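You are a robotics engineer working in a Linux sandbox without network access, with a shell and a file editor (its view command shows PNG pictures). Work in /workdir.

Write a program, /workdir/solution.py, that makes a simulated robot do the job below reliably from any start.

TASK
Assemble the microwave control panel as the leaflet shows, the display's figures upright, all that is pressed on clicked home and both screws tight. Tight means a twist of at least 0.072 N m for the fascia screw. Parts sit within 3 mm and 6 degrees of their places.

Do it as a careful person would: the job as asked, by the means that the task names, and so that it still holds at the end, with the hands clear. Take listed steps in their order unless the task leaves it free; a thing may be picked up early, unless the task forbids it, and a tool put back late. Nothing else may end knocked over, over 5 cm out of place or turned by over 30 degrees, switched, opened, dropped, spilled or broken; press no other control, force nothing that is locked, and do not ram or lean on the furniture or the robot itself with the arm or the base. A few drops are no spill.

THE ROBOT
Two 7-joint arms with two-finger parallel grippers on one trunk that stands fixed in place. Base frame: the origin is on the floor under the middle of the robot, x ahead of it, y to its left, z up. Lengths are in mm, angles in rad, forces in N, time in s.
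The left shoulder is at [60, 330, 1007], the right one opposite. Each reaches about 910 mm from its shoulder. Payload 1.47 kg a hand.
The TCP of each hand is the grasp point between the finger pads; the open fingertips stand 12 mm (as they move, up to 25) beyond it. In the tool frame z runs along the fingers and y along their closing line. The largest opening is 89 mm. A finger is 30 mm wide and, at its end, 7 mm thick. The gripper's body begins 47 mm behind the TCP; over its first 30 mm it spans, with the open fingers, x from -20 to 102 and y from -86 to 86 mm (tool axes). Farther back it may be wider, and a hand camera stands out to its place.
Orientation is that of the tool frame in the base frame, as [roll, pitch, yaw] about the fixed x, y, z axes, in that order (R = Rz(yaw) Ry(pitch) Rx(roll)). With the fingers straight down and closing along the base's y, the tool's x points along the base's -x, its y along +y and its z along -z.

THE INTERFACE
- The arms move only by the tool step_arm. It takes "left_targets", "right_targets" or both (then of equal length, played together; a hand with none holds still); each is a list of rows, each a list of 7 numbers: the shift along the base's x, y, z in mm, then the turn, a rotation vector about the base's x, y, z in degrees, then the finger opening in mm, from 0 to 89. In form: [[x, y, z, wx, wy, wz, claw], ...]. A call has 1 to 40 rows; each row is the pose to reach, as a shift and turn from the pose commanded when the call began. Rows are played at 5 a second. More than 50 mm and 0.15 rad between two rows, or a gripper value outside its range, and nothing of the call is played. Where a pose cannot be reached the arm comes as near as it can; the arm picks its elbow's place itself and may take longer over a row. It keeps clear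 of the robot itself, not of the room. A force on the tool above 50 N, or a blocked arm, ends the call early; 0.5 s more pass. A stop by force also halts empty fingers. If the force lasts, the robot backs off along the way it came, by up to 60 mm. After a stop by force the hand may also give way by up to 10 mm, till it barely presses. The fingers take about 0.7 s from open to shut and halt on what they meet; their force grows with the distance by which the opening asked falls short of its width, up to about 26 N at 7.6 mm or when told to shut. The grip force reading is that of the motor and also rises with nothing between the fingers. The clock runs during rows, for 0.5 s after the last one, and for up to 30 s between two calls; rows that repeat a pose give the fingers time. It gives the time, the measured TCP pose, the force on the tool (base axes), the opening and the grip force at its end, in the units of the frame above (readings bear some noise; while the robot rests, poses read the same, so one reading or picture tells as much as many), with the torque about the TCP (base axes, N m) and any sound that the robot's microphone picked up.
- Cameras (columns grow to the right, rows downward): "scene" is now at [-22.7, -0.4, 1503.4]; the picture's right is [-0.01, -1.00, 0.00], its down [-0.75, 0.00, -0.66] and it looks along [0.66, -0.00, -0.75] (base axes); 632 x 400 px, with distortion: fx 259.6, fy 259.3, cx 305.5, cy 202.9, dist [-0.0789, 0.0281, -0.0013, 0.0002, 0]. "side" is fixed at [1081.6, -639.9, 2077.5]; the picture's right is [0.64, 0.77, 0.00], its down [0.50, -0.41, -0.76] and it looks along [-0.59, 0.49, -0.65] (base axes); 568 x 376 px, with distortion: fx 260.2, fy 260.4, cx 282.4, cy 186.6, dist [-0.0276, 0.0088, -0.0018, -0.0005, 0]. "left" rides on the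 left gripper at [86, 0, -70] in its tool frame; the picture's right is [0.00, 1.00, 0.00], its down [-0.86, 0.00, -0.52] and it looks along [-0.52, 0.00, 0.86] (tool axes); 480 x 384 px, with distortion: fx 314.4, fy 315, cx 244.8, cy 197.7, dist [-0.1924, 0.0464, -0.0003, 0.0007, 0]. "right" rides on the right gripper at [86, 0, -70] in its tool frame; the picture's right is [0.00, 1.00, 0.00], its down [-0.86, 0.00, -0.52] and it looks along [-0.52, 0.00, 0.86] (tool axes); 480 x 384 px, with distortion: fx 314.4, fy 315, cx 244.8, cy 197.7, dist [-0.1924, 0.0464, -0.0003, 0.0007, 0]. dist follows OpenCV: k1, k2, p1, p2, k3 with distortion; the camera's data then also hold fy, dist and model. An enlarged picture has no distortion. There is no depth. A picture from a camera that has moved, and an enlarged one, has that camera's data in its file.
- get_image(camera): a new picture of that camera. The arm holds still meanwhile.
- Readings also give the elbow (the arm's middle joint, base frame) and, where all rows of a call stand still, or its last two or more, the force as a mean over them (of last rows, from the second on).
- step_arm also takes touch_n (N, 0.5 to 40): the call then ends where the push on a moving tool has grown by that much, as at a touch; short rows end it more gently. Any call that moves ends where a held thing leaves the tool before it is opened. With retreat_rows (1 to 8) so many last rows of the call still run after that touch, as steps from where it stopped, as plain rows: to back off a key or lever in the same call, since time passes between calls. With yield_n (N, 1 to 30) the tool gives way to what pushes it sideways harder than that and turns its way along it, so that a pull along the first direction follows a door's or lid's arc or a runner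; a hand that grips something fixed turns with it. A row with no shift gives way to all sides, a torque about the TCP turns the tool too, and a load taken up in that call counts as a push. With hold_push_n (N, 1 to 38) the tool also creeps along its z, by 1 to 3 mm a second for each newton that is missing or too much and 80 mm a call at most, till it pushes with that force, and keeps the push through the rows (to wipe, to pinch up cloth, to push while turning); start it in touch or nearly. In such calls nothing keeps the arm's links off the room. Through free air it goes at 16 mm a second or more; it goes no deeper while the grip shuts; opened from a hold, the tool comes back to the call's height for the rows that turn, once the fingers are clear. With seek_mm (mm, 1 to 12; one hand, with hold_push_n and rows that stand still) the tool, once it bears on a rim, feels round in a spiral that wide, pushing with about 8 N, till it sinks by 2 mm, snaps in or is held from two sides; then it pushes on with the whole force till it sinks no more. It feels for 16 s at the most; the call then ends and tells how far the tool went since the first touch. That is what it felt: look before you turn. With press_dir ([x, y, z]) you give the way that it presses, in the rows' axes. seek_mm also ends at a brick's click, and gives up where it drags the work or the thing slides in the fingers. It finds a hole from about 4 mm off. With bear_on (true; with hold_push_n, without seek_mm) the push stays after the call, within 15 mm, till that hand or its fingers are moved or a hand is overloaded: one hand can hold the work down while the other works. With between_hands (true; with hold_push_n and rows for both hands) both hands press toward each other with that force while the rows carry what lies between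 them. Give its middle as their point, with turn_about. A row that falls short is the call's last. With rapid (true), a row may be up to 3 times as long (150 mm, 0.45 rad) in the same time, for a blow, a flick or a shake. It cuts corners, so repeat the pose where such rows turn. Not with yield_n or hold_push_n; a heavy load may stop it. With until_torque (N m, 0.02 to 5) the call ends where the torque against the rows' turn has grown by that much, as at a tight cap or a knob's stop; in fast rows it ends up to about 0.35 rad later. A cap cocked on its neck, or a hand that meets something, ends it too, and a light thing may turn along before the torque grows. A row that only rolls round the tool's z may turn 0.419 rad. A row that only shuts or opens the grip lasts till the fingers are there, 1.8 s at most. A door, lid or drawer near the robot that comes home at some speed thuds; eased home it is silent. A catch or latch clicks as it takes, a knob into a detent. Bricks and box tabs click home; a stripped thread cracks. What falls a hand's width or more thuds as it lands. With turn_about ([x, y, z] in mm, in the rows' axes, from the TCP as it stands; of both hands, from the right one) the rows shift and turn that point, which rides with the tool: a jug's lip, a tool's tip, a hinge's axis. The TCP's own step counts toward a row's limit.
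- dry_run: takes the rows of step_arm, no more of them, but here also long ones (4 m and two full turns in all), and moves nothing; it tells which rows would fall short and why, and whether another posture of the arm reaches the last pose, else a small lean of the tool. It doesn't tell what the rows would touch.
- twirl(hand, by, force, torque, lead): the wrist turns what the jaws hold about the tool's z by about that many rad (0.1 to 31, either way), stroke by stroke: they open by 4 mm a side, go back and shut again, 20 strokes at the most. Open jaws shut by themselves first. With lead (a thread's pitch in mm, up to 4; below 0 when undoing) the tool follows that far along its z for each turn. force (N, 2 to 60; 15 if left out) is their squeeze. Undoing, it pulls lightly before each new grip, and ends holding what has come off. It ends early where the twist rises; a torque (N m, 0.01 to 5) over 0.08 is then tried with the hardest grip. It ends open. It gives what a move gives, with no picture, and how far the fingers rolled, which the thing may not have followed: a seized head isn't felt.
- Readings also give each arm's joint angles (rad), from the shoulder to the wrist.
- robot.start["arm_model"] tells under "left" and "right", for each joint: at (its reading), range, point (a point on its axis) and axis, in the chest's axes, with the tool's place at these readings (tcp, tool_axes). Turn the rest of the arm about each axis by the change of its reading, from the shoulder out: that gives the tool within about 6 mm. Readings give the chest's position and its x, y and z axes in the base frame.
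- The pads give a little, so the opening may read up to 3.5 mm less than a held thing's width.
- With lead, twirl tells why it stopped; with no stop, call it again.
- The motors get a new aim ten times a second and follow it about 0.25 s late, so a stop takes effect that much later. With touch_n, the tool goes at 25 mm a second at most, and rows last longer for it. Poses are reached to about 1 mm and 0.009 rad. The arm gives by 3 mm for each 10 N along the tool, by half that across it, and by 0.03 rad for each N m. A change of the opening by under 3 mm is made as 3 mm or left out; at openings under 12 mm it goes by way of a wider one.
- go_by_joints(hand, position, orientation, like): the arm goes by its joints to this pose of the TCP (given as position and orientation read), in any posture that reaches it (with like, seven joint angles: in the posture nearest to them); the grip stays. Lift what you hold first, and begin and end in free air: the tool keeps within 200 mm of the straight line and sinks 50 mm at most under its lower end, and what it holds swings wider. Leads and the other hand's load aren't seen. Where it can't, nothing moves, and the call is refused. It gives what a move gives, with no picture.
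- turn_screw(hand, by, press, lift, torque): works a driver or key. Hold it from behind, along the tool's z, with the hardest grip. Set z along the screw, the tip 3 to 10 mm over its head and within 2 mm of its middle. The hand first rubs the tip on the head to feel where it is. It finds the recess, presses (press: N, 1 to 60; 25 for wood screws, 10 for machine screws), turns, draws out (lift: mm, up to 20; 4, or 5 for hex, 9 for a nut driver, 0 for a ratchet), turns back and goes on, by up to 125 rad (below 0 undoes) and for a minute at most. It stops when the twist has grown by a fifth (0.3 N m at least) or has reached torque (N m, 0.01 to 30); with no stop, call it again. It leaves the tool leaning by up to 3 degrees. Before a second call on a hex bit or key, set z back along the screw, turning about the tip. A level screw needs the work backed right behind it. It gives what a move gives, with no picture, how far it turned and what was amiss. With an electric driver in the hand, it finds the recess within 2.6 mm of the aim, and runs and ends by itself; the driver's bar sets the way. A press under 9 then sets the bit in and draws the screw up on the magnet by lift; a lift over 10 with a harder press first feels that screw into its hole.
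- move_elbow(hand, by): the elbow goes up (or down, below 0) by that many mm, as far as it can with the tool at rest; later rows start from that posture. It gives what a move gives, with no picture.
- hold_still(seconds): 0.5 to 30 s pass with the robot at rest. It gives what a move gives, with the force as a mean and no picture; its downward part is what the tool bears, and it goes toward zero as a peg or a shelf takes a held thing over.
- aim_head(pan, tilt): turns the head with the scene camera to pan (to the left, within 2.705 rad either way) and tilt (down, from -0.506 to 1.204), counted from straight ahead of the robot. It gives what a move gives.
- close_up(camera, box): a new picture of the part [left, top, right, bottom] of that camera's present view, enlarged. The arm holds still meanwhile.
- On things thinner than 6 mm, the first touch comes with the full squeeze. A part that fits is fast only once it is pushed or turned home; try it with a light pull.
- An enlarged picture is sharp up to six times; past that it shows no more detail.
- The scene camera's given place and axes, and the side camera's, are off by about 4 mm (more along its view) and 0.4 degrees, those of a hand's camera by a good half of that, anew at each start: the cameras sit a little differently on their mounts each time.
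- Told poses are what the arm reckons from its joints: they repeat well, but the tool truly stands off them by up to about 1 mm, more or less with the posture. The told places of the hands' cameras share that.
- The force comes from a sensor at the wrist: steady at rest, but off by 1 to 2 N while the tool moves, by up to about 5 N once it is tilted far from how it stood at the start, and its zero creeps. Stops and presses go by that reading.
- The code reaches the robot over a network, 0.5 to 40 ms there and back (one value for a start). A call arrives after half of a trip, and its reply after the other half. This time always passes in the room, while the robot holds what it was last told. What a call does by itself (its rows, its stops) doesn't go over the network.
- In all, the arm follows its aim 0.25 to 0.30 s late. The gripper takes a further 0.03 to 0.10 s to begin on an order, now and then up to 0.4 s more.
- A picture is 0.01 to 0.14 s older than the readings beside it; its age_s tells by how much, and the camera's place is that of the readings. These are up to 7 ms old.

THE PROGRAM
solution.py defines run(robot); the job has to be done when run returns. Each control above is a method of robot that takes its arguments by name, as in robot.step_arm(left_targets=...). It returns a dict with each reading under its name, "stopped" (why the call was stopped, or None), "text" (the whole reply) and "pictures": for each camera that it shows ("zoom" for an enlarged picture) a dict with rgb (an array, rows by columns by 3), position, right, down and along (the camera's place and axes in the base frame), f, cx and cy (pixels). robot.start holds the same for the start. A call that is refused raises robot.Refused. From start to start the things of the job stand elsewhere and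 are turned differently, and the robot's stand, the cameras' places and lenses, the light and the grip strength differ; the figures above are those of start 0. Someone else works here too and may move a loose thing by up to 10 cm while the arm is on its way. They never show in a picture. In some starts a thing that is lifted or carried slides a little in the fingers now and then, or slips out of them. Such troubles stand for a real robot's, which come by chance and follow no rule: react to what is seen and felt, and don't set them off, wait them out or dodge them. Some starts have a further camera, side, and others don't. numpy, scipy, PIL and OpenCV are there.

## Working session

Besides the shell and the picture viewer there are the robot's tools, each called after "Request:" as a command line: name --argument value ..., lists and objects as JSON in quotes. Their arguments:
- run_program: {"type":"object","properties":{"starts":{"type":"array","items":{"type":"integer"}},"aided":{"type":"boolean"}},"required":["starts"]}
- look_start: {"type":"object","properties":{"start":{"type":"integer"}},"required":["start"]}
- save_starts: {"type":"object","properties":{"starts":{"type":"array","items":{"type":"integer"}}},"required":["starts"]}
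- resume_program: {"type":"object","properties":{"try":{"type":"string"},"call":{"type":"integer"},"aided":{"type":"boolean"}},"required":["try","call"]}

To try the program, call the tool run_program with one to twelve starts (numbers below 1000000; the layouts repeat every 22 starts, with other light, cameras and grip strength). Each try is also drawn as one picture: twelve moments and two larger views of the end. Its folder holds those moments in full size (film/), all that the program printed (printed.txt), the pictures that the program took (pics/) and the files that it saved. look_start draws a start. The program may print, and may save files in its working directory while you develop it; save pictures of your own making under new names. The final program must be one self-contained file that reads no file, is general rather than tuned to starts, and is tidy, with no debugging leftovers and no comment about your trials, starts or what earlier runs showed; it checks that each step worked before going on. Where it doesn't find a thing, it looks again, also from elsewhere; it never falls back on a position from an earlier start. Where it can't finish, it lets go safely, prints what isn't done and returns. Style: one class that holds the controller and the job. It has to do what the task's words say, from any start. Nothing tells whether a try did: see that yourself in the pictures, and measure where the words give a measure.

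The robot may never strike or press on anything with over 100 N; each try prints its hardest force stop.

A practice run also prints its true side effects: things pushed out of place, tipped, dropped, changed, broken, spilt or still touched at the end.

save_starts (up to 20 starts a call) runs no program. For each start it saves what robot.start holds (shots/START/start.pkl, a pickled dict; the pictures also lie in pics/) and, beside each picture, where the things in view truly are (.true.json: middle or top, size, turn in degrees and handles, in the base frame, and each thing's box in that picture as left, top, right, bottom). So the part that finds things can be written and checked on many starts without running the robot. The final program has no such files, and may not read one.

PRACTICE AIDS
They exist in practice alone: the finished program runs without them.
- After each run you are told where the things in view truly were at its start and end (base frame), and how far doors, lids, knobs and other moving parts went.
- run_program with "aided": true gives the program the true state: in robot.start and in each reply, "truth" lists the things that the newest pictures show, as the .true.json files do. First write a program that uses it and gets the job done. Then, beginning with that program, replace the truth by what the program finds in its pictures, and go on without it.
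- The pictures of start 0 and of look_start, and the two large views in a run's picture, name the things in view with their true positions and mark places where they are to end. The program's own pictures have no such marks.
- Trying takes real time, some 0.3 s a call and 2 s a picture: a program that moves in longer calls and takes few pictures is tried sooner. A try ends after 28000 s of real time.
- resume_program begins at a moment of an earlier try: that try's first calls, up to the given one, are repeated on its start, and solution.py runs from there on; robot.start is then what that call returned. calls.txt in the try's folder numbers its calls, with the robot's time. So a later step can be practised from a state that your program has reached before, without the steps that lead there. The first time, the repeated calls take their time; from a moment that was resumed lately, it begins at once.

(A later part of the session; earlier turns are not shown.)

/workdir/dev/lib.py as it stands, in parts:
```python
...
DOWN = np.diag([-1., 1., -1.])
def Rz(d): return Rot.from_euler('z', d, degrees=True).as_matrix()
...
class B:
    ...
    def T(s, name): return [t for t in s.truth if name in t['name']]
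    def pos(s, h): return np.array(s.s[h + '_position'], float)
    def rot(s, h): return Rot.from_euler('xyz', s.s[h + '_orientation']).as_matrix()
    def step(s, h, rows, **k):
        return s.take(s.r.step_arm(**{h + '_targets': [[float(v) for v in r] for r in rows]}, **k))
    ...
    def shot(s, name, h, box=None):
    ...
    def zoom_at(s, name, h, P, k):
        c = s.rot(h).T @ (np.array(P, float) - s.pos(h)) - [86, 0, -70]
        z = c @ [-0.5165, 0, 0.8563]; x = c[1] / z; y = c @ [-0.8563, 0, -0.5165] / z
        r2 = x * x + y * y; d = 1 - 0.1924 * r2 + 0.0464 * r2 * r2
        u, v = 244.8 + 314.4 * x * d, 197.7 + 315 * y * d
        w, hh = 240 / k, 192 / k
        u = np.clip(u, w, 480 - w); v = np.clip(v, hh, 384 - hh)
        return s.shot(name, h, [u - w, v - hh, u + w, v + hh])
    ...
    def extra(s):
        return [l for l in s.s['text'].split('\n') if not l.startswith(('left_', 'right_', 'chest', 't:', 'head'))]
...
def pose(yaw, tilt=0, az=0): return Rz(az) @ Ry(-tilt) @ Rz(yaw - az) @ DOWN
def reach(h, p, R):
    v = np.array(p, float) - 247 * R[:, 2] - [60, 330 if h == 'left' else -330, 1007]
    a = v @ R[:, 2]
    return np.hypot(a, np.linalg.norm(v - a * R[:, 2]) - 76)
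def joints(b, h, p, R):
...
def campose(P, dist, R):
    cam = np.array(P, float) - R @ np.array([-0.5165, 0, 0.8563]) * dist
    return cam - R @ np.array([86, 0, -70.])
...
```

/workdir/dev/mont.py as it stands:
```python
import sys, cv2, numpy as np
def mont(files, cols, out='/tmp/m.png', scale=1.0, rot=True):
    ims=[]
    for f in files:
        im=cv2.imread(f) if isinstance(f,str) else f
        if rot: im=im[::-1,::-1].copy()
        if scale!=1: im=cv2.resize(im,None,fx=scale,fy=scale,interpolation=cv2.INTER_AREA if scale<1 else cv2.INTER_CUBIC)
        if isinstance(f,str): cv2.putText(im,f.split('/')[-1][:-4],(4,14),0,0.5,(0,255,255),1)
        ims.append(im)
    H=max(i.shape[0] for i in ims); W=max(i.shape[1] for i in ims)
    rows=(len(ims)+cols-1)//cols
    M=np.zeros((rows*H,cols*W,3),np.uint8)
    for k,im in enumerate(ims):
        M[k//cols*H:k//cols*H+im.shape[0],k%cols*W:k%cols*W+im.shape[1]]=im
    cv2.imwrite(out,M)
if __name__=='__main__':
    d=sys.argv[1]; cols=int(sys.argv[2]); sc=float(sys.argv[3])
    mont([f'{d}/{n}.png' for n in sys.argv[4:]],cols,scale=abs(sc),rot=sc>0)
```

View /tmp/m1.png

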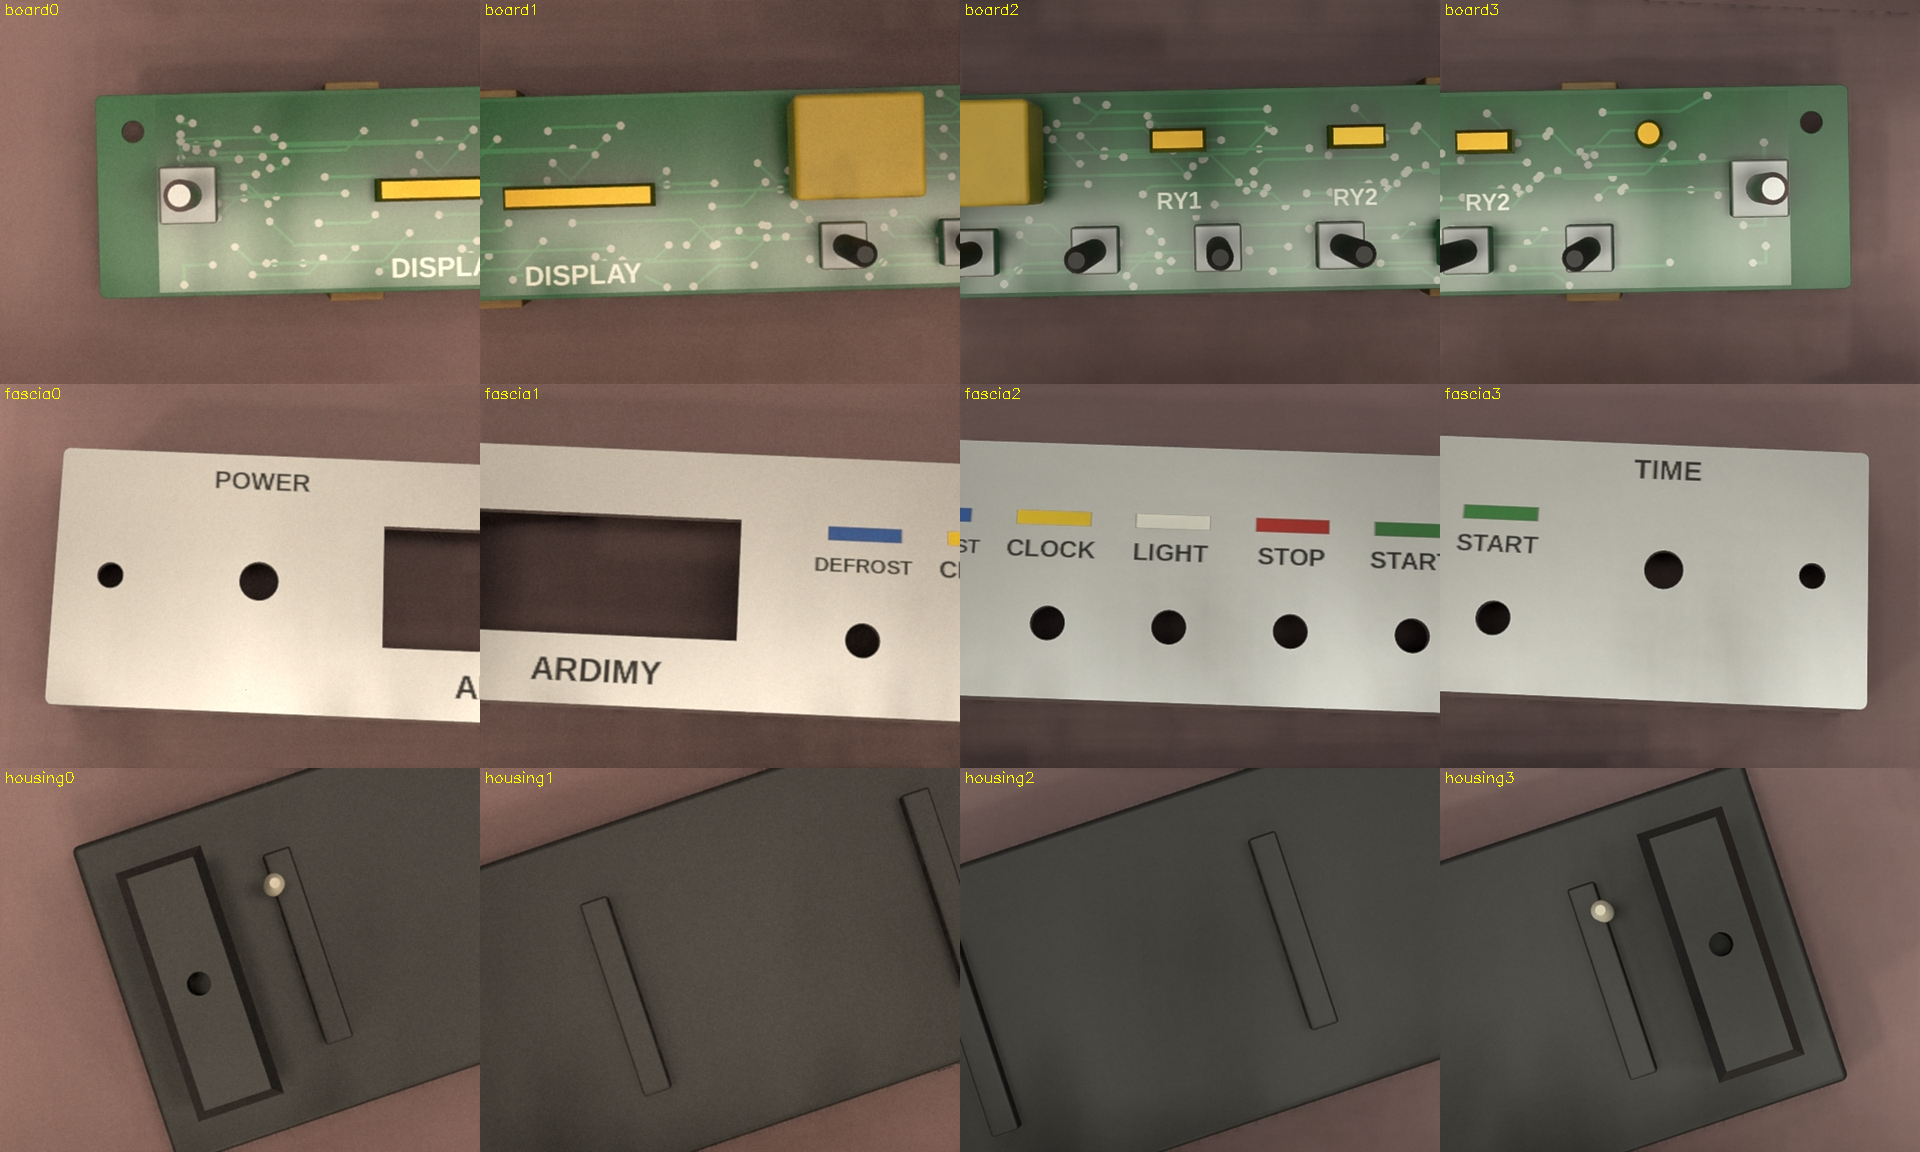

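View /tmp/m.png

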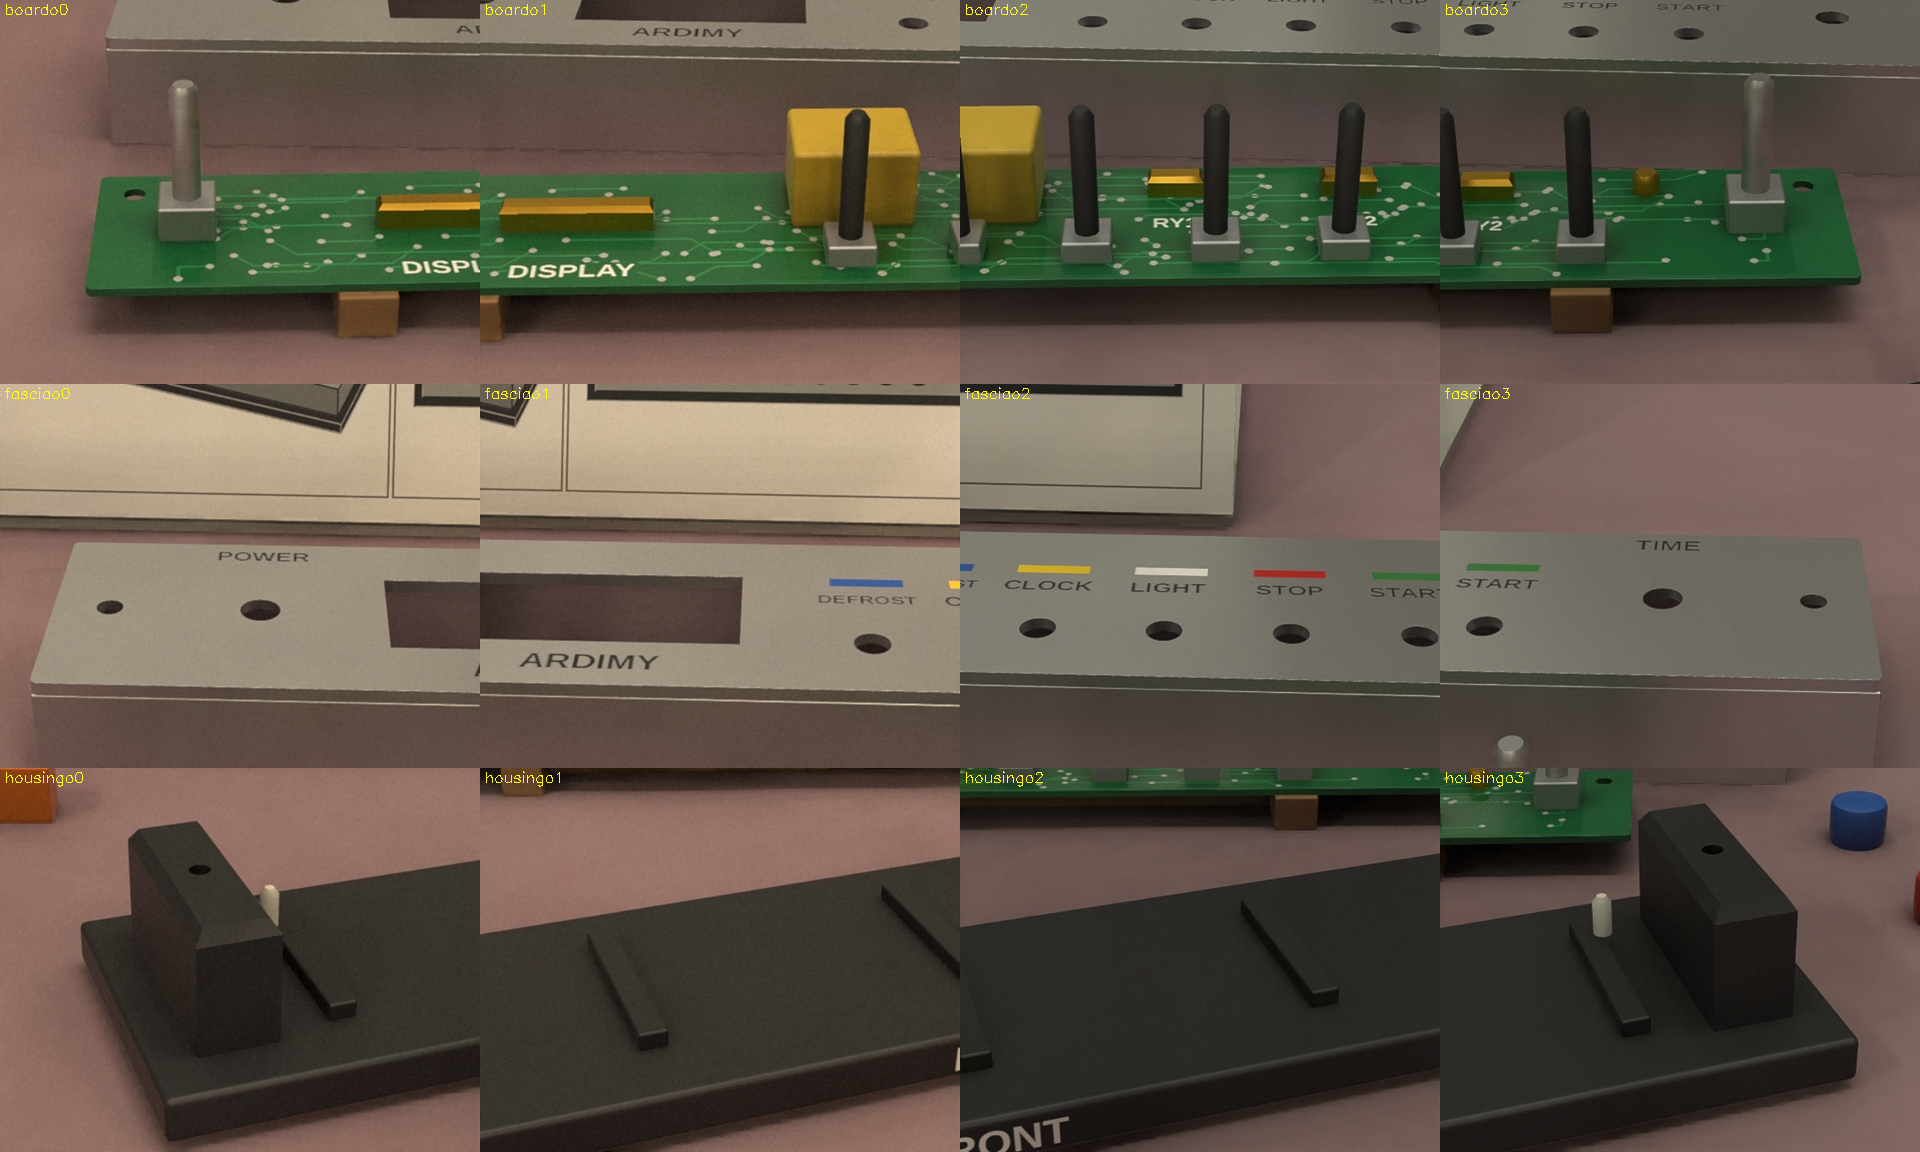

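```bash
cd /workdir; cat > dev/meas.py <<'EOF'
exec(open('/workdir/dev/lib.py').read())
def load(d,n): return pickle.load(open(f'/workdir/runs/{d}/{n}.pkl','rb'))
def ray(p,u,v):
    d=p['along']+(u-p['cx'])/p['f']*p['right']+(v-p['cy'])/p['f']*p['down']
    return p['position'],d/np.linalg.norm(d)
def onz(p,u,v,z):
    o,d=ray(p,u,v); return o+d*(z-o[2])/d[2]
def height(p,base,top,z):
    B=onz(p,*base,z); o,d=ray(p,*top)
    t=np.dot(B[:2]-o[:2],d[:2])/np.dot(d[:2],d[:2]); return (o+t*d)[2]-z
EOF
cat > /tmp/a.py <<'EOF'
exec(open('dev/meas.py').read())
D='004_start0'
def top(n,i,pts,z,C,yaw):
    p=load(D,f'{n}{i}')
    for k,(u,v,*zz) in pts.items():
        X=onz(p,u-480*i,v%384,zz[0] if zz else z)
        l=Rz(yaw).T@(X-np.r_[C,0]); print(f'{n}{i} {k}: {l[0]:.1f},{l[1]:.1f}',end=' | ')
    print()
C=[741,29];Y=-88.6
top('board',0,dict(c1=(96,96),c2=(100,298),hole=(132.5,131.5),holeR=(144,131.5),potc=(188,195,759),potR=(216,195,759),shaft=(179,195,785),hdrL=(375,190,753),bar1=(326,83,750),bar2=(378,82,750),bar3=(331,299,750)),751.6,C,Y)
top('board',1,dict(h1=(503,188,756),h2=(655,206,756),t1=(792,96,768),t2=(926,196,768),sw=(843,245,756),swR=(866,245,756),stem=(865.5,254,783),e1=(700,91),e2=(700,293)),751.6,C,Y)
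top('board',2,dict(r1a=(1149,129,755),r1b=(1206,151,755),r2a=(1328,125,755),r2b=(1386,147,755),s2=(1074,260,783),s3=(1218.5,257,783),s4=(1365,254,783),t=(1031,100,768),e1=(1200,89),e2=(1200,292)),751.6,C,Y)
top('board',3,dict(c1=(1847,85),c2=(1851,288),hole=(1811,122),buz=(1648.5,133,756),buzR=(1663,133,754),shaft=(1773,188,785),s5=(1573,260,783),r2a=(1455,130,755),r2b=(1512,153,755),bar1=(1563,84,750),bar2=(1616,83,750)),751.6,C,Y)
C=[818,6];Y=-92.7
top('fascia',0,dict(c1=(64,448),c2=(45,704),sh=(110,575),shR=(123,575),kh=(259,581),khR=(278.5,581),w1=(385,527),w2=(382,647)),769.5,C,Y)
top('fascia',1,dict(w1=(742,520),w2=(737,640),b1=(862.5,640.5),b1R=(880,640.5),bar=(865,535),barL=(828,527),e1=(700,452),e2=(700,709)),769.5,C,Y)
top('fascia',2,dict(b2=(1047,622.5),b3=(1168.5,627),b4=(1290,631.5),b5=(1412,635.5),e1=(1200,448),e2=(1200,704)),769.5,C,Y)
top('fascia',3,dict(b5=(1493,617.5),kh=(1663.5,569.5),sh=(1812,576),c1=(1869,453),c2=(1867,709)),769.5,C,Y)
C=[608,13];Y=-72
top('housing',0,dict(c1=(73,848),hole=(198.5,983.5,779),holeR=(210.5,983.5,779),pin=(274.5,883,763),p1=(116,873,775),p2=(201,846,775),p3=(284,1093,775),p4=(198,1121,775),r1=(263,856,752),r2=(290,847,752),r3=(353,1036,752)),749,C,Y)
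top('housing',3,dict(c1=(1847,1078),hole=(1721,944,779),pin=(1600.5,910,763),p1=(1636,835,775),p2=(1722,807,775),p3=(1805,1054,775),p4=(1720,1082,775)),749,C,Y)
def ht(n,i,items):
    p=load(D,f'{n}o{i}')
    for k,(b,t) in items.items():
        f=lambda q:(479-(q[0]-480*i),383-q[1]%384)
        print(n,k,round(height(p,f(b),f(t),752),1),end=' | ')
    print()
ht('board',0,dict(pot=((187,240),(187,208)),shaft=((187,227),(183,86)),thick=((200,296),(200,289)),bar=((368,336),(368,295))))
ht('board',1,dict(hdr=((577,231),(577,207)),trans=((856,225),(856,153)),sw=((851,267),(851,249)),stem=((851,257),(857,115))))
ht('board',2,dict(hdr=((1175,196),(1175,176))))
ht('board',3,dict(buz=((1646,190),(1646,172))))
ht('housing',3,dict(base=((1857,1077),(1858,1040)),post=((1716,1031),(1714,924)),rib=((1636,1035),(1636,1022)),pin=((1603,932),(1601,897))))
ht('fascia',1,dict(th=((660,586),(660,574))))
EOF
python3 /tmp/a.py; python3 dev/mont.py runs/004_start0 3 -1 L0 R0 leaf
```

```text
board0 c1: -145.9,21.8 | board0 c2: -146.1,-22.2 | board0 hole: -138.1,13.9 | board0 holeR: -135.6,13.9 | board0 potc: -125.9,-0.2 | board0 potR: -120.0,-0.3 | board0 shaft: -126.0,-0.0 | board0 hdrL: -85.8,-0.1 | board0 bar1: -95.6,23.7 | board0 bar2: -84.2,23.6 | board0 bar3: -95.6,-23.8 | 
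board1 h1: -85.8,1.9 | board1 h2: -53.5,-2.8 | board1 t1: -24.6,18.7 | board1 t2: 1.7,-2.1 | board1 sw: -13.6,-12.2 | board1 swR: -8.7,-12.4 | board1 stem: -13.1,-12.3 | board1 e1: -43.3,22.0 | board1 e2: -44.5,-22.1 | 
board2 r1a: 24.7,13.0 | board2 r1b: 36.8,8.0 | board2 r2a: 63.1,13.0 | board2 r2b: 75.4,8.0 | board2 s2: 11.9,-12.7 | board2 s3: 38.6,-12.8 | board2 s4: 65.6,-12.8 | board2 t: 1.9,18.5 | board2 e1: 35.8,21.7 | board2 e2: 34.8,-22.6 | 
board3 c1: 148.4,21.5 | board3 c2: 148.3,-22.9 | board3 hole: 140.3,13.6 | board3 buz: 104.9,11.7 | board3 buzR: 108.0,11.7 | board3 shaft: 128.2,-0.6 | board3 s5: 91.2,-13.1 | board3 r2a: 63.3,13.3 | board3 r2b: 75.5,8.1 | board3 bar1: 86.2,23.2 | board3 bar2: 97.8,23.2 | 
fascia0 c1: -169.8,26.7 | fascia0 c2: -169.3,-29.3 | fascia0 sh: -157.6,-1.1 | fascia0 shR: -154.8,-1.0 | fascia0 kh: -125.5,-0.9 | fascia0 khR: -121.3,-0.7 | fascia0 w1: -98.7,12.4 | fascia0 w2: -98.7,-13.8 | 
fascia1 w1: -40.2,12.7 | fascia1 w2: -40.1,-13.6 | fascia1 b1: -13.4,-12.3 | fascia1 b1R: -9.6,-12.1 | fascia1 bar: -13.4,10.7 | fascia1 barL: -21.5,12.1 | fascia1 e1: -50.2,27.6 | fascia1 e2: -47.2,-28.5 | 
fascia2 b2: 12.7,-12.1 | fascia2 b3: 39.0,-12.1 | fascia2 b4: 65.2,-12.0 | fascia2 b5: 91.5,-11.8 | fascia2 e1: 44.2,28.4 | fascia2 e2: 46.4,-28.3 | 
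fascia3 b5: 90.4,-12.2 | fascia3 kh: 126.7,0.0 | fascia3 sh: 159.0,0.1 | fascia3 c1: 171.1,28.5 | fascia3 c2: 171.3,-28.0 | 
housing0 c1: -176.9,33.4 | housing0 hole: -158.7,-2.4 | housing0 holeR: -156.6,-3.1 | housing0 pin: -138.7,11.9 | housing0 p1: -167.2,22.1 | housing0 p2: -150.4,22.0 | housing0 p3: -149.9,-27.0 | housing0 p4: -166.9,-27.1 | housing0 r1: -138.5,18.8 | housing0 r2: -132.5,18.9 | housing0 r3: -132.1,-23.6 | 
housing3 c1: 176.9,-36.4 | housing3 hole: 158.5,-0.3 | housing3 pin: 138.1,13.8 | housing3 p1: 149.7,24.3 | housing3 p2: 166.8,24.4 | housing3 p3: 167.4,-25.0 | housing3 p4: 150.4,-25.1 | 
board pot 7.9 | board shaft 33.3 | board thick 1.7 | board bar 9.4 | 
board hdr 5.9 | board trans 17.4 | board sw 4.3 | board stem 32.6 | 
board hdr 5.1 | 
board buz 4.7 | 
housing base 8.4 | housing post 24.5 | housing rib 3.1 | housing pin 9.0 | 
fascia th 3.4 | 
```

View /tmp/m.png

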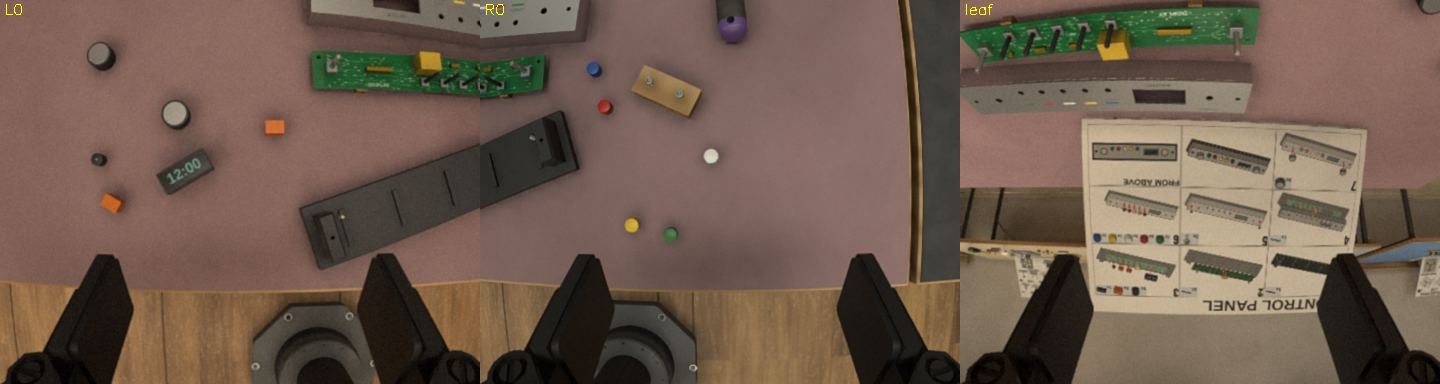

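```bash
cd /workdir; cat >> dev/lib.py <<'EOF'
def split(R):
    z = R[:, 2]; ax = np.cross([0, 0, -1.], z); s = np.linalg.norm(ax)
    lean = ax / s * np.degrees(np.arctan2(s, -z[2])) if s > 1e-9 else np.zeros(3)
    Q = Rot.from_rotvec(-lean, degrees=True).as_matrix() @ R @ DOWN
    return np.degrees(np.arctan2(Q[1, 0], Q[0, 0])), lean
def unwrap(h, p, yaw):
    az = np.degrees(np.arctan2(p[1] - (330 if h == 'left' else -330), p[0] - 60))
    return az + (yaw - az) % 360
def glide(b, h, p, R=None, claw=None, v=45, **k):
    p = np.array(p, float); p0, R0 = b.pos(h), b.rot(h)
    if R is None: R = R0
    if claw is not None: b.claw[h] = claw
    (y0, l0), (y1, l1) = split(R0), split(R)
    y0, y1 = unwrap(h, p0, y0), unwrap(h, p, y1)
    n = int(max(1, np.ceil(np.linalg.norm(p - p0) / v), np.ceil((abs(y1 - y0) + np.linalg.norm(l1 - l0)) / 8)))
    way = [(p0 + (p - p0) * t, Rot.from_rotvec(l0 + (l1 - l0) * t, degrees=True).as_matrix() @ Rz(y0 + (y1 - y0) * t) @ DOWN) for t in np.arange(1, n + 1) / n]
    for i in range(0, n, 20):
        p0, R0 = b.pos(h), b.rot(h)
        r = b.step(h, [[*(q - p0), *Rot.from_matrix(Q @ R0.T).as_rotvec(degrees=True), b.claw[h]] for q, Q in way[i:i + 20]], **k)
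        if r['stopped']: break
    return r
EOF
cat > dev/e3.py <<'EOF'
def run(robot):
    b = B(robot); t0 = time.time()
    R = pose(180, 31)
    joints(b, 'left', [560, 300, 1000], R); joints(b, 'right', [560, -330, 1000], R)
    things = {}
    def note():
        for t in b.truth: things[(t['name'], tuple(t['centre']))] = t
    note(); b.shot('ovL', 'left'); note(); b.shot('ovR', 'right'); note()
    pickle.dump(list(things.values()), open('things.pkl', 'wb'))
    def th(n): return sorted([t for t in things.values() if t['name'].endswith(n)], key=lambda t: t['centre'][0])[0]
    def at(n, u, z): t = th(n); return np.r_[(np.array(t['centre']) + Rz(t['yaw'])[:, 0] * u)[:2], z]
    cnt = [0]
    def orbit(h, name, P, dist, k, views):
        for yaw, tilt, az in views:
            R = pose(yaw, tilt, az); p = campose(P, dist, R)
            if reach(h, p, R) > 643: print('skip', name, yaw, tilt); continue
            if p[2] < 825: p[2] = 825
            glide(b, h, p, R)
            if np.linalg.norm(b.pos(h) - p) > 3: print('short', h, p, b.pos(h), b.extra())
            b.step(h, [[0, 0, 0, 0, 0, 0, 89]])
            b.zoom_at(f'v{cnt[0]:03d}_{h}_{name}', h, P, k); cnt[0] += 1
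    ring = [(60, 0, 0), (120, 0, 0), (180, 0, 0), (240, 0, 0), (300, 0, 0), (300, 30, 30), (180, 30, 0), (60, 30, -30)]
    few = [(70, 20, -10), (180, 20, 0), (290, 20, 20), (180, 40, 0)]
    orbit('left', 'display', at('display module', 0, 755), 180, 3, ring)
    for n in ('relay', 'buzzer', 'knob'): orbit('left', n, at(n, 0, 750), 180, 5, few)
    orbit('left', 'housing', at('housing', -145, 760), 190, 2.5, ring)
    orbit('left', 'board', at('board', -100, 760), 190, 2, [(60, 15, -20), (120, 15, -20), (180, 15, -20), (240, 15, -20), (300, 15, -20), (180, 40, 0), (40, 35, -20)])
    orbit('left', 'board', at('board', 20, 760), 190, 2, [(60, 20, -20), (180, 15, -20), (280, 20, -20), (180, 40, 0)])
    orbit('left', 'fascia', at('panel fascia', -110, 769), 190, 1.8, [(60, 30, -20), (120, 40, -20), (180, 45, -10), (300, 30, -10)])
    glide(b, 'left', [520, 330, 950], pose(180, 31))
    orbit('right', 'button', at('red panel button', 0, 748), 180, 5, few)
    orbit('right', 'block', at('screw', 0, 758), 170, 3, few + [(180, 0, 0), (300, 35, 30)])
    orbit('right', 'housing', at('housing', 145, 760), 190, 2.5, ring)
    orbit('right', 'board', at('board', 90, 760), 190, 2, [(60, 15, 20), (120, 15, 20), (180, 15, 20), (240, 15, 20), (300, 15, 20), (180, 40, 0), (320, 35, 20)])
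    orbit('right', 'fascia', at('panel fascia', 110, 769), 190, 1.8, [(300, 30, 20), (240, 40, 20), (180, 45, 10), (60, 30, 10)])
    orbit('right', 'fascia', at('panel fascia', 30, 769), 190, 1.8, [(300, 35, 20), (180, 45, 10)])
    print(time.time() - t0, b.s['t'])
EOF
cat dev/lib.py dev/e3.py > solution.py
```

```text
(no output)
```

Request:
run_program --starts '[0,2]' --aided true

```text
start 0: the program crashed; ended at 114 s after 99 calls; force stops 0; side effects: none; picture: runs/005_start0/film.png
truly, at the start (base frame, mm): panel housing middle [608.0, 13.0, 759.0], turned -72.0 degrees; panel circuit board middle [741.0, 29.0, 768.0], turned -89.0 degrees; panel fascia middle [818.0, 6.0, 755.0], turned -93.0 degrees; display module middle [625.0, 312.0, 751.0], turned -60.0 degrees; plug-in relay middle [672.0, 218.0, 748.0], turned -90.0 degrees; plug-in relay middle [593.0, 395.0, 748.0], turned -120.0 degrees; buzzer middle [641.0, 413.0, 747.0], turned -75.0 degrees; blue panel button middle [744.0, -180.0, 746.0], turned -92.0 degrees; yellow panel button middle [567.0, -229.0, 746.0], turned -113.0 degrees; white panel button middle [641.0, -315.0, 746.0], turned -109.0 degrees; red panel button middle [698.0, -195.0, 746.0], turned -86.0 degrees; green panel button middle [557.0, -271.0, 746.0], turned -89.0 degrees; panel knob middle [688.0, 324.0, 748.0], turned -73.0 degrees; panel knob middle [762.0, 415.0, 748.0], turned -73.0 degrees; fascia screw middle [720.0, -250.0, 757.0], turned -116.0 degrees
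truly, at the end (base frame, mm): panel housing middle [608.0, 13.0, 759.0], turned -72.0 degrees; panel circuit board middle [741.0, 29.0, 768.0], turned -89.0 degrees; panel fascia middle [818.0, 6.0, 755.0], turned -93.0 degrees; display module middle [625.0, 312.0, 751.0], turned -60.0 degrees; plug-in relay middle [672.0, 218.0, 748.0], turned -90.0 degrees; plug-in relay middle [593.0, 395.0, 748.0], turned -120.0 degrees; buzzer middle [641.0, 413.0, 747.0], turned -75.0 degrees; blue panel button middle [744.0, -180.0, 746.0], turned -92.0 degrees; yellow panel button middle [567.0, -229.0, 746.0], turned -113.0 degrees; white panel button middle [641.0, -315.0, 746.0], turned -109.0 degrees; red panel button middle [698.0, -195.0, 746.0], turned -86.0 degrees; green panel button middle [557.0, -271.0, 746.0], turned -89.0 degrees; panel knob middle [688.0, 324.0, 748.0], turned -73.0 degrees; panel knob middle [762.0, 415.0, 748.0], turned -73.0 degrees; fascia screw middle [720.0, -250.0, 757.0], turned -116.0 degrees; fascia screw middle [705.0, -282.0, 757.0], turned -116.0 degrees
s at the shoulder); short by 0.0 mm and 0.122 rad)', "left joints allow a turn about the tool's z of: [6.283, 0.0]"]
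short left [516.99 138.24 840.28] [569.1 154.9 851.5] ['left hand out of reach, approached as far as the arm can: row 1 (row 1: joint 6, 7 at its end (1 is at the shoulder); short by 2.0 mm and 0.087 rad)', "left joints allow a turn about the tool's z of: [6.283, 0.0]"]
short left [710.71 126.66 848.99] [674.4 133.7 847.5] ['left hand out of reach, approached as far as the arm can: row 5 (row 5: the arm is stretched; short by 37.0 mm and 0.052 rad)', "left joints allow a turn about the tool's z of: [4.189, -2.094]"]
short left [722.48 126.79 851.94] [674.7 133.7 847.3] ['left hand out of reach, approached as far as the arm can: row 1 (row 1: the arm is stretched; short by 6.0 mm and 0.105 rad)', "left joints allow a turn about the tool's z of: [4.189, -1.92]"]
short left [728.48 137.32 852.49] [674.8 134.6 846.7] ['left hand out of reach, approached as far as the arm can: row 1 (row 1: the arm is stretched; short by 3.0 mm and 0.07 rad)', "left joints allow a turn about the tool's z of: [4.189, -1.92]"]
Traceback (most recent call last):
  File "solution.py", line 158, in run
    orbit('left', 'board', at('board', -100, 760), 190, 2, [(60, 15, -20), (120, 15, -20), (180, 15, -20), (240, 15, -20), (300, 15, -20), (180, 40, 0), (40, 35, -20)])
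    ~~~~~^^^^^^^^^^^^^^^^^^^^^^^^^^^^^^^^^^^^^^^^^^^^^^^^^^^^^^^^^^^^^^^^^^^^^^^^^^^^^^^^^^^^^^^^^^^^^^^^^^^^^^^^^^^^^^^^^^^^^^^^^^^^^^^^^^^^^^^^^^^^^^^^^^^^^^^^^^^^^^^
  File "solution.py", line 149, in orbit
    glide(b, h, p, R)
    ~~~~~^^^^^^^^^^^^
  File "solution.py", line 129, in glide
    r = b.step(h, [[*(q - p0), *Rot.from_matrix(Q @ R0.T).as_rotvec(degrees=True), b.claw[h]] for q, Q in way[i:i + 20]], **k)
  File "solution.py", line 22, in step
    return s.take(s.r.step_arm(**{h + '_targets': [[float(v) for v in r] for r in rows]}, **k))
                  ~~~~~~~~~~~~^^^^^^^^^^^^^^^^^^^^^^^^^^^^^^^^^^^^^^^^^^^^^^^^^^^^^^^^^^^^^^^^
Refused: row 1 steps farther than a row can; nothing moved

start 2: the program ran to its end; ended at 303 s after 229 calls; force stops 0; side effects: none; picture: runs/005_start2/film.png
truly, at the start (base frame, mm): panel housing middle [600.0, 32.0, 759.0], turned -97.0 degrees; panel circuit board middle [718.0, 21.0, 768.0], turned -87.0 degrees; panel fascia middle [824.0, -54.0, 755.0], turned -93.0 degrees; display module middle [612.0, 343.0, 751.0], turned -100.0 degrees; plug-in relay middle [732.0, 205.0, 748.0], turned -79.0 degrees; plug-in relay middle [568.0, 387.0, 748.0], turned -124.0 degrees; buzzer middle [678.0, 403.0, 747.0], turned -108.0 degrees; blue panel button middle [549.0, -196.0, 746.0], turned -95.0 degrees; yellow panel button middle [611.0, -200.0, 746.0], turned -116.0 degrees; white panel button middle [664.0, -299.0, 746.0], turned -104.0 degrees; red panel button middle [653.0, -212.0, 746.0], turned -93.0 degrees; green panel button middle [592.0, -274.0, 746.0], turned -109.0 degrees; panel knob middle [676.0, 345.0, 748.0], turned -118.0 degrees; panel knob middle [744.0,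 299.0, 748.0], turned -100.0 degrees; fascia screw middle [704.0, -194.0, 757.0], turned -75.0 degrees; fascia screw middle [713.0, -229.0, 757.0], turned -75.0 degrees
truly, at the end (base frame, mm): panel housing middle [600.0, 32.0, 759.0], turned -97.0 degrees; panel circuit board middle [718.0, 21.0, 768.0], turned -87.0 degrees; panel fascia middle [824.0, -54.0, 755.0], turned -93.0 degrees; display module middle [612.0, 343.0, 751.0], turned -100.0 degrees; plug-in relay middle [732.0, 205.0, 748.0], turned -79.0 degrees; plug-in relay middle [568.0, 387.0, 748.0], turned -124.0 degrees; buzzer middle [678.0, 403.0, 747.0], turned -108.0 degrees; blue panel button middle [549.0, -196.0, 746.0], turned -95.0 degrees; yellow panel button middle [611.0, -200.0, 746.0], turned -116.0 degrees; red panel button middle [653.0, -212.0, 746.0], turned -93.0 degrees; green panel button middle [592.0, -274.0, 746.0], turned -109.0 degrees; panel knob middle [676.0, 345.0, 748.0], turned -118.0 degrees; panel knob middle [744.0, 299.0, 748.0], turned -100.0 degrees; fascia screw block middle [708.0, -211.0, 748.0], turned -75.0 degrees; board rest middle [718.0, 21.0, 745.0], turned -87.0 degrees; leaflet middle [1019.0, -47.0, 873.0], turned -98.0 degrees
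short left [648.58 399.71 829.06] [652.3 401.4 830. ] ['left hand out of reach, approached as far as the arm can: row 7 (row 7: joint 7 at its end (1 is at the shoulder); short by 0.0 mm and 0.07 rad)', "left joints allow a turn about the tool's z of: [6.109, 0.0]"]
short left [646.58 341.71 829.06] [651.4 343.7 831.4] ['left hand out of reach, approached as far as the arm can: row 7 (row 7: joint 7 at its end (1 is at the shoulder); short by 1.0 mm and 0.175 rad)', "left joints allow a turn about the tool's z of: [6.109, 0.0]"]
243.0761914253235 303.0
```

```bash
cd /workdir; cat > /tmp/a.py <<'EOF'
exec(open('dev/meas.py').read())
import glob
for D in ('005_start0',):
  for f in sorted(glob.glob(f'runs/{D}/v*.pkl')):
    p=pickle.load(open(f,'rb')); y,l=split(p['R'])
    print(f.split('/')[-1][:-4], p['tcp'].round(), round(y%360), l.round()[:2], np.array(p['q']))
EOF
python3 /tmp/a.py | sed -n '1,12p;19,32p'; grep -c short runs/005_start*/printed.txt; cut -c1-170 runs/005_start0/printed.txt | head -6
```

```text
v000_left_display [621. 306. 839.] 60 [-0. -0.] [-0.01  0.45  0.06  1.83 -0.03  0.87 -2.03]
v001_left_display [629. 306. 839.] 120 [-0.  0.] [ 0.13  0.48 -0.1   1.78  0.07  0.89 -1.05]
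v002_left_display [632. 312. 840.] 180 [0. 0.] [ 0.31  0.5  -0.32  1.77  0.19  0.9  -0.09]
v003_left_display [628. 318. 839.] 240 [-0. -0.] [ 0.44  0.52 -0.49  1.78  0.3   0.91  0.87]
v004_left_display [622. 318. 839.] 300 [-0. -0.] [ 0.63  0.56 -0.7   1.81  0.45  0.93  1.83]
v005_left_display [585. 297. 828.] 300 [ 15. -26.] [ 1.2   0.49 -1.02  2.37  0.23  0.14  2.18]
v006_left_display [588. 312. 831.] 180 [ -0. -30.] [-0.03  0.24  0.    2.43 -0.38 -0.05  0.36]
v007_left_display [586. 328. 828.] 60 [-15. -26.] [-1.27  0.64  1.11  2.32 -0.92  0.21 -1.57]
v008_left_relay [562. 393. 829.] 70 [ -3. -20.] [-1.35  0.5   1.15  2.33 -0.86  0.39 -1.48]
v009_left_relay [571. 395. 831.] 180 [  0. -20.] [-0.86  0.27  0.69  2.36 -0.39  0.25  0.14]
v010_left_relay [564. 392. 829.] 290 [  7. -19.] [-0.3   0.19  0.16  2.38 -0.41  0.26  2.15]
v011_left_relay [544. 395. 825.] 180 [ -0. -40.] [ 0.38  0.34 -0.76  2.59 -0.81 -0.57  0.61]
v018_left_knob [664. 323. 831.] 217 [  2. -20.] [ 0.63  1.36 -1.53  1.33 -1.59 -1.29  3.06]
v019_left_knob [639. 324. 825.] 180 [ -0. -40.] [ 0.93  1.41 -1.54  2.04 -1.05 -1.2   1.89]
v020_left_housing [556. 141. 852.] 60 [-0.  0.] [ 0.86  1.22 -1.3   1.15 -2.   -1.49  0.82]
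v021_left_housing [570. 140. 853.] 120 [0. 0.] [ 0.79  1.25 -1.31  1.02 -1.98 -1.52  1.92]
v022_left_housing [575. 151. 853.] 180 [0. 0.] [ 0.77  1.28 -1.36  1.   -1.93 -1.55  2.95]
v023_left_housing [572. 153. 852.] 191 [ 0. -0.] [ 0.82  1.4  -1.58  1.08 -1.72 -1.65  3.06]
v024_left_housing [571. 155. 852.] 192 [ 0. -0.] [ 0.82  1.4  -1.58  1.1  -1.72 -1.65  3.06]
v025_left_housing [569. 155. 852.] 193 [ 0. -1.] [ 0.84  1.39 -1.58  1.14 -1.72 -1.64  3.06]
v026_left_housing [528. 151. 846.] 180 [ -0. -30.] [ 1.49  1.23 -1.63  2.14 -1.54 -1.04  2.39]
v027_left_housing [517. 164. 840.] 60 [-15. -26.] [ 1.32  1.21 -1.56  2.25 -1.31 -1.29  0.02]
v028_left_board [674. 134. 847.] 60 [ -7. -16.] [ 0.44  1.4  -1.46  0.39 -1.62 -1.4   1.09]
v029_left_board [674. 133. 847.] 61 [ -7. -16.] [ 0.46  1.4  -1.47  0.43 -1.63 -1.4   1.09]
v030_left_board [675. 134. 847.] 65 [ -7. -16.] [ 0.46  1.4  -1.47  0.44 -1.62 -1.4   1.16]
runs/005_start0/printed.txt:8
runs/005_start2/printed.txt:2
short left [611.58 409.71 829.06] [615.  410.8 830. ] ['left hand out of reach, approached as far as the arm can: row 9 (row 9: joint 7 at its end (1 is at the shoulder);
short left [658.58 320.71 829.06] [663.4 322.5 830.9] ['left hand out of reach, approached as far as the arm can: row 6 (row 6: joint 7 at its end (1 is at the shoulder);
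short left [569.26 161.41 852.7 ] [572.4 153.3 852.5] ['left hand out of reach, approached as far as the arm can: row 2 (row 2: joint 6, 7 at its end (1 is at the shoulde
short left [557.13 161.41 852.7 ] [571.4 154.7 852.4] ['left hand out of reach, approached as far as the arm can: row 1 (row 1: joint 6, 7 at its end (1 is at the shoulde
short left [516.99 138.24 840.28] [569.1 154.9 851.5] ['left hand out of reach, approached as far as the arm can: row 1 (row 1: joint 6, 7 at its end (1 is at the shoulde
short left [710.71 126.66 848.99] [674.4 133.7 847.5] ['left hand out of reach, approached as far as the arm can: row 5 (row 5: the arm is stretched; short by 37.0 mm and
```

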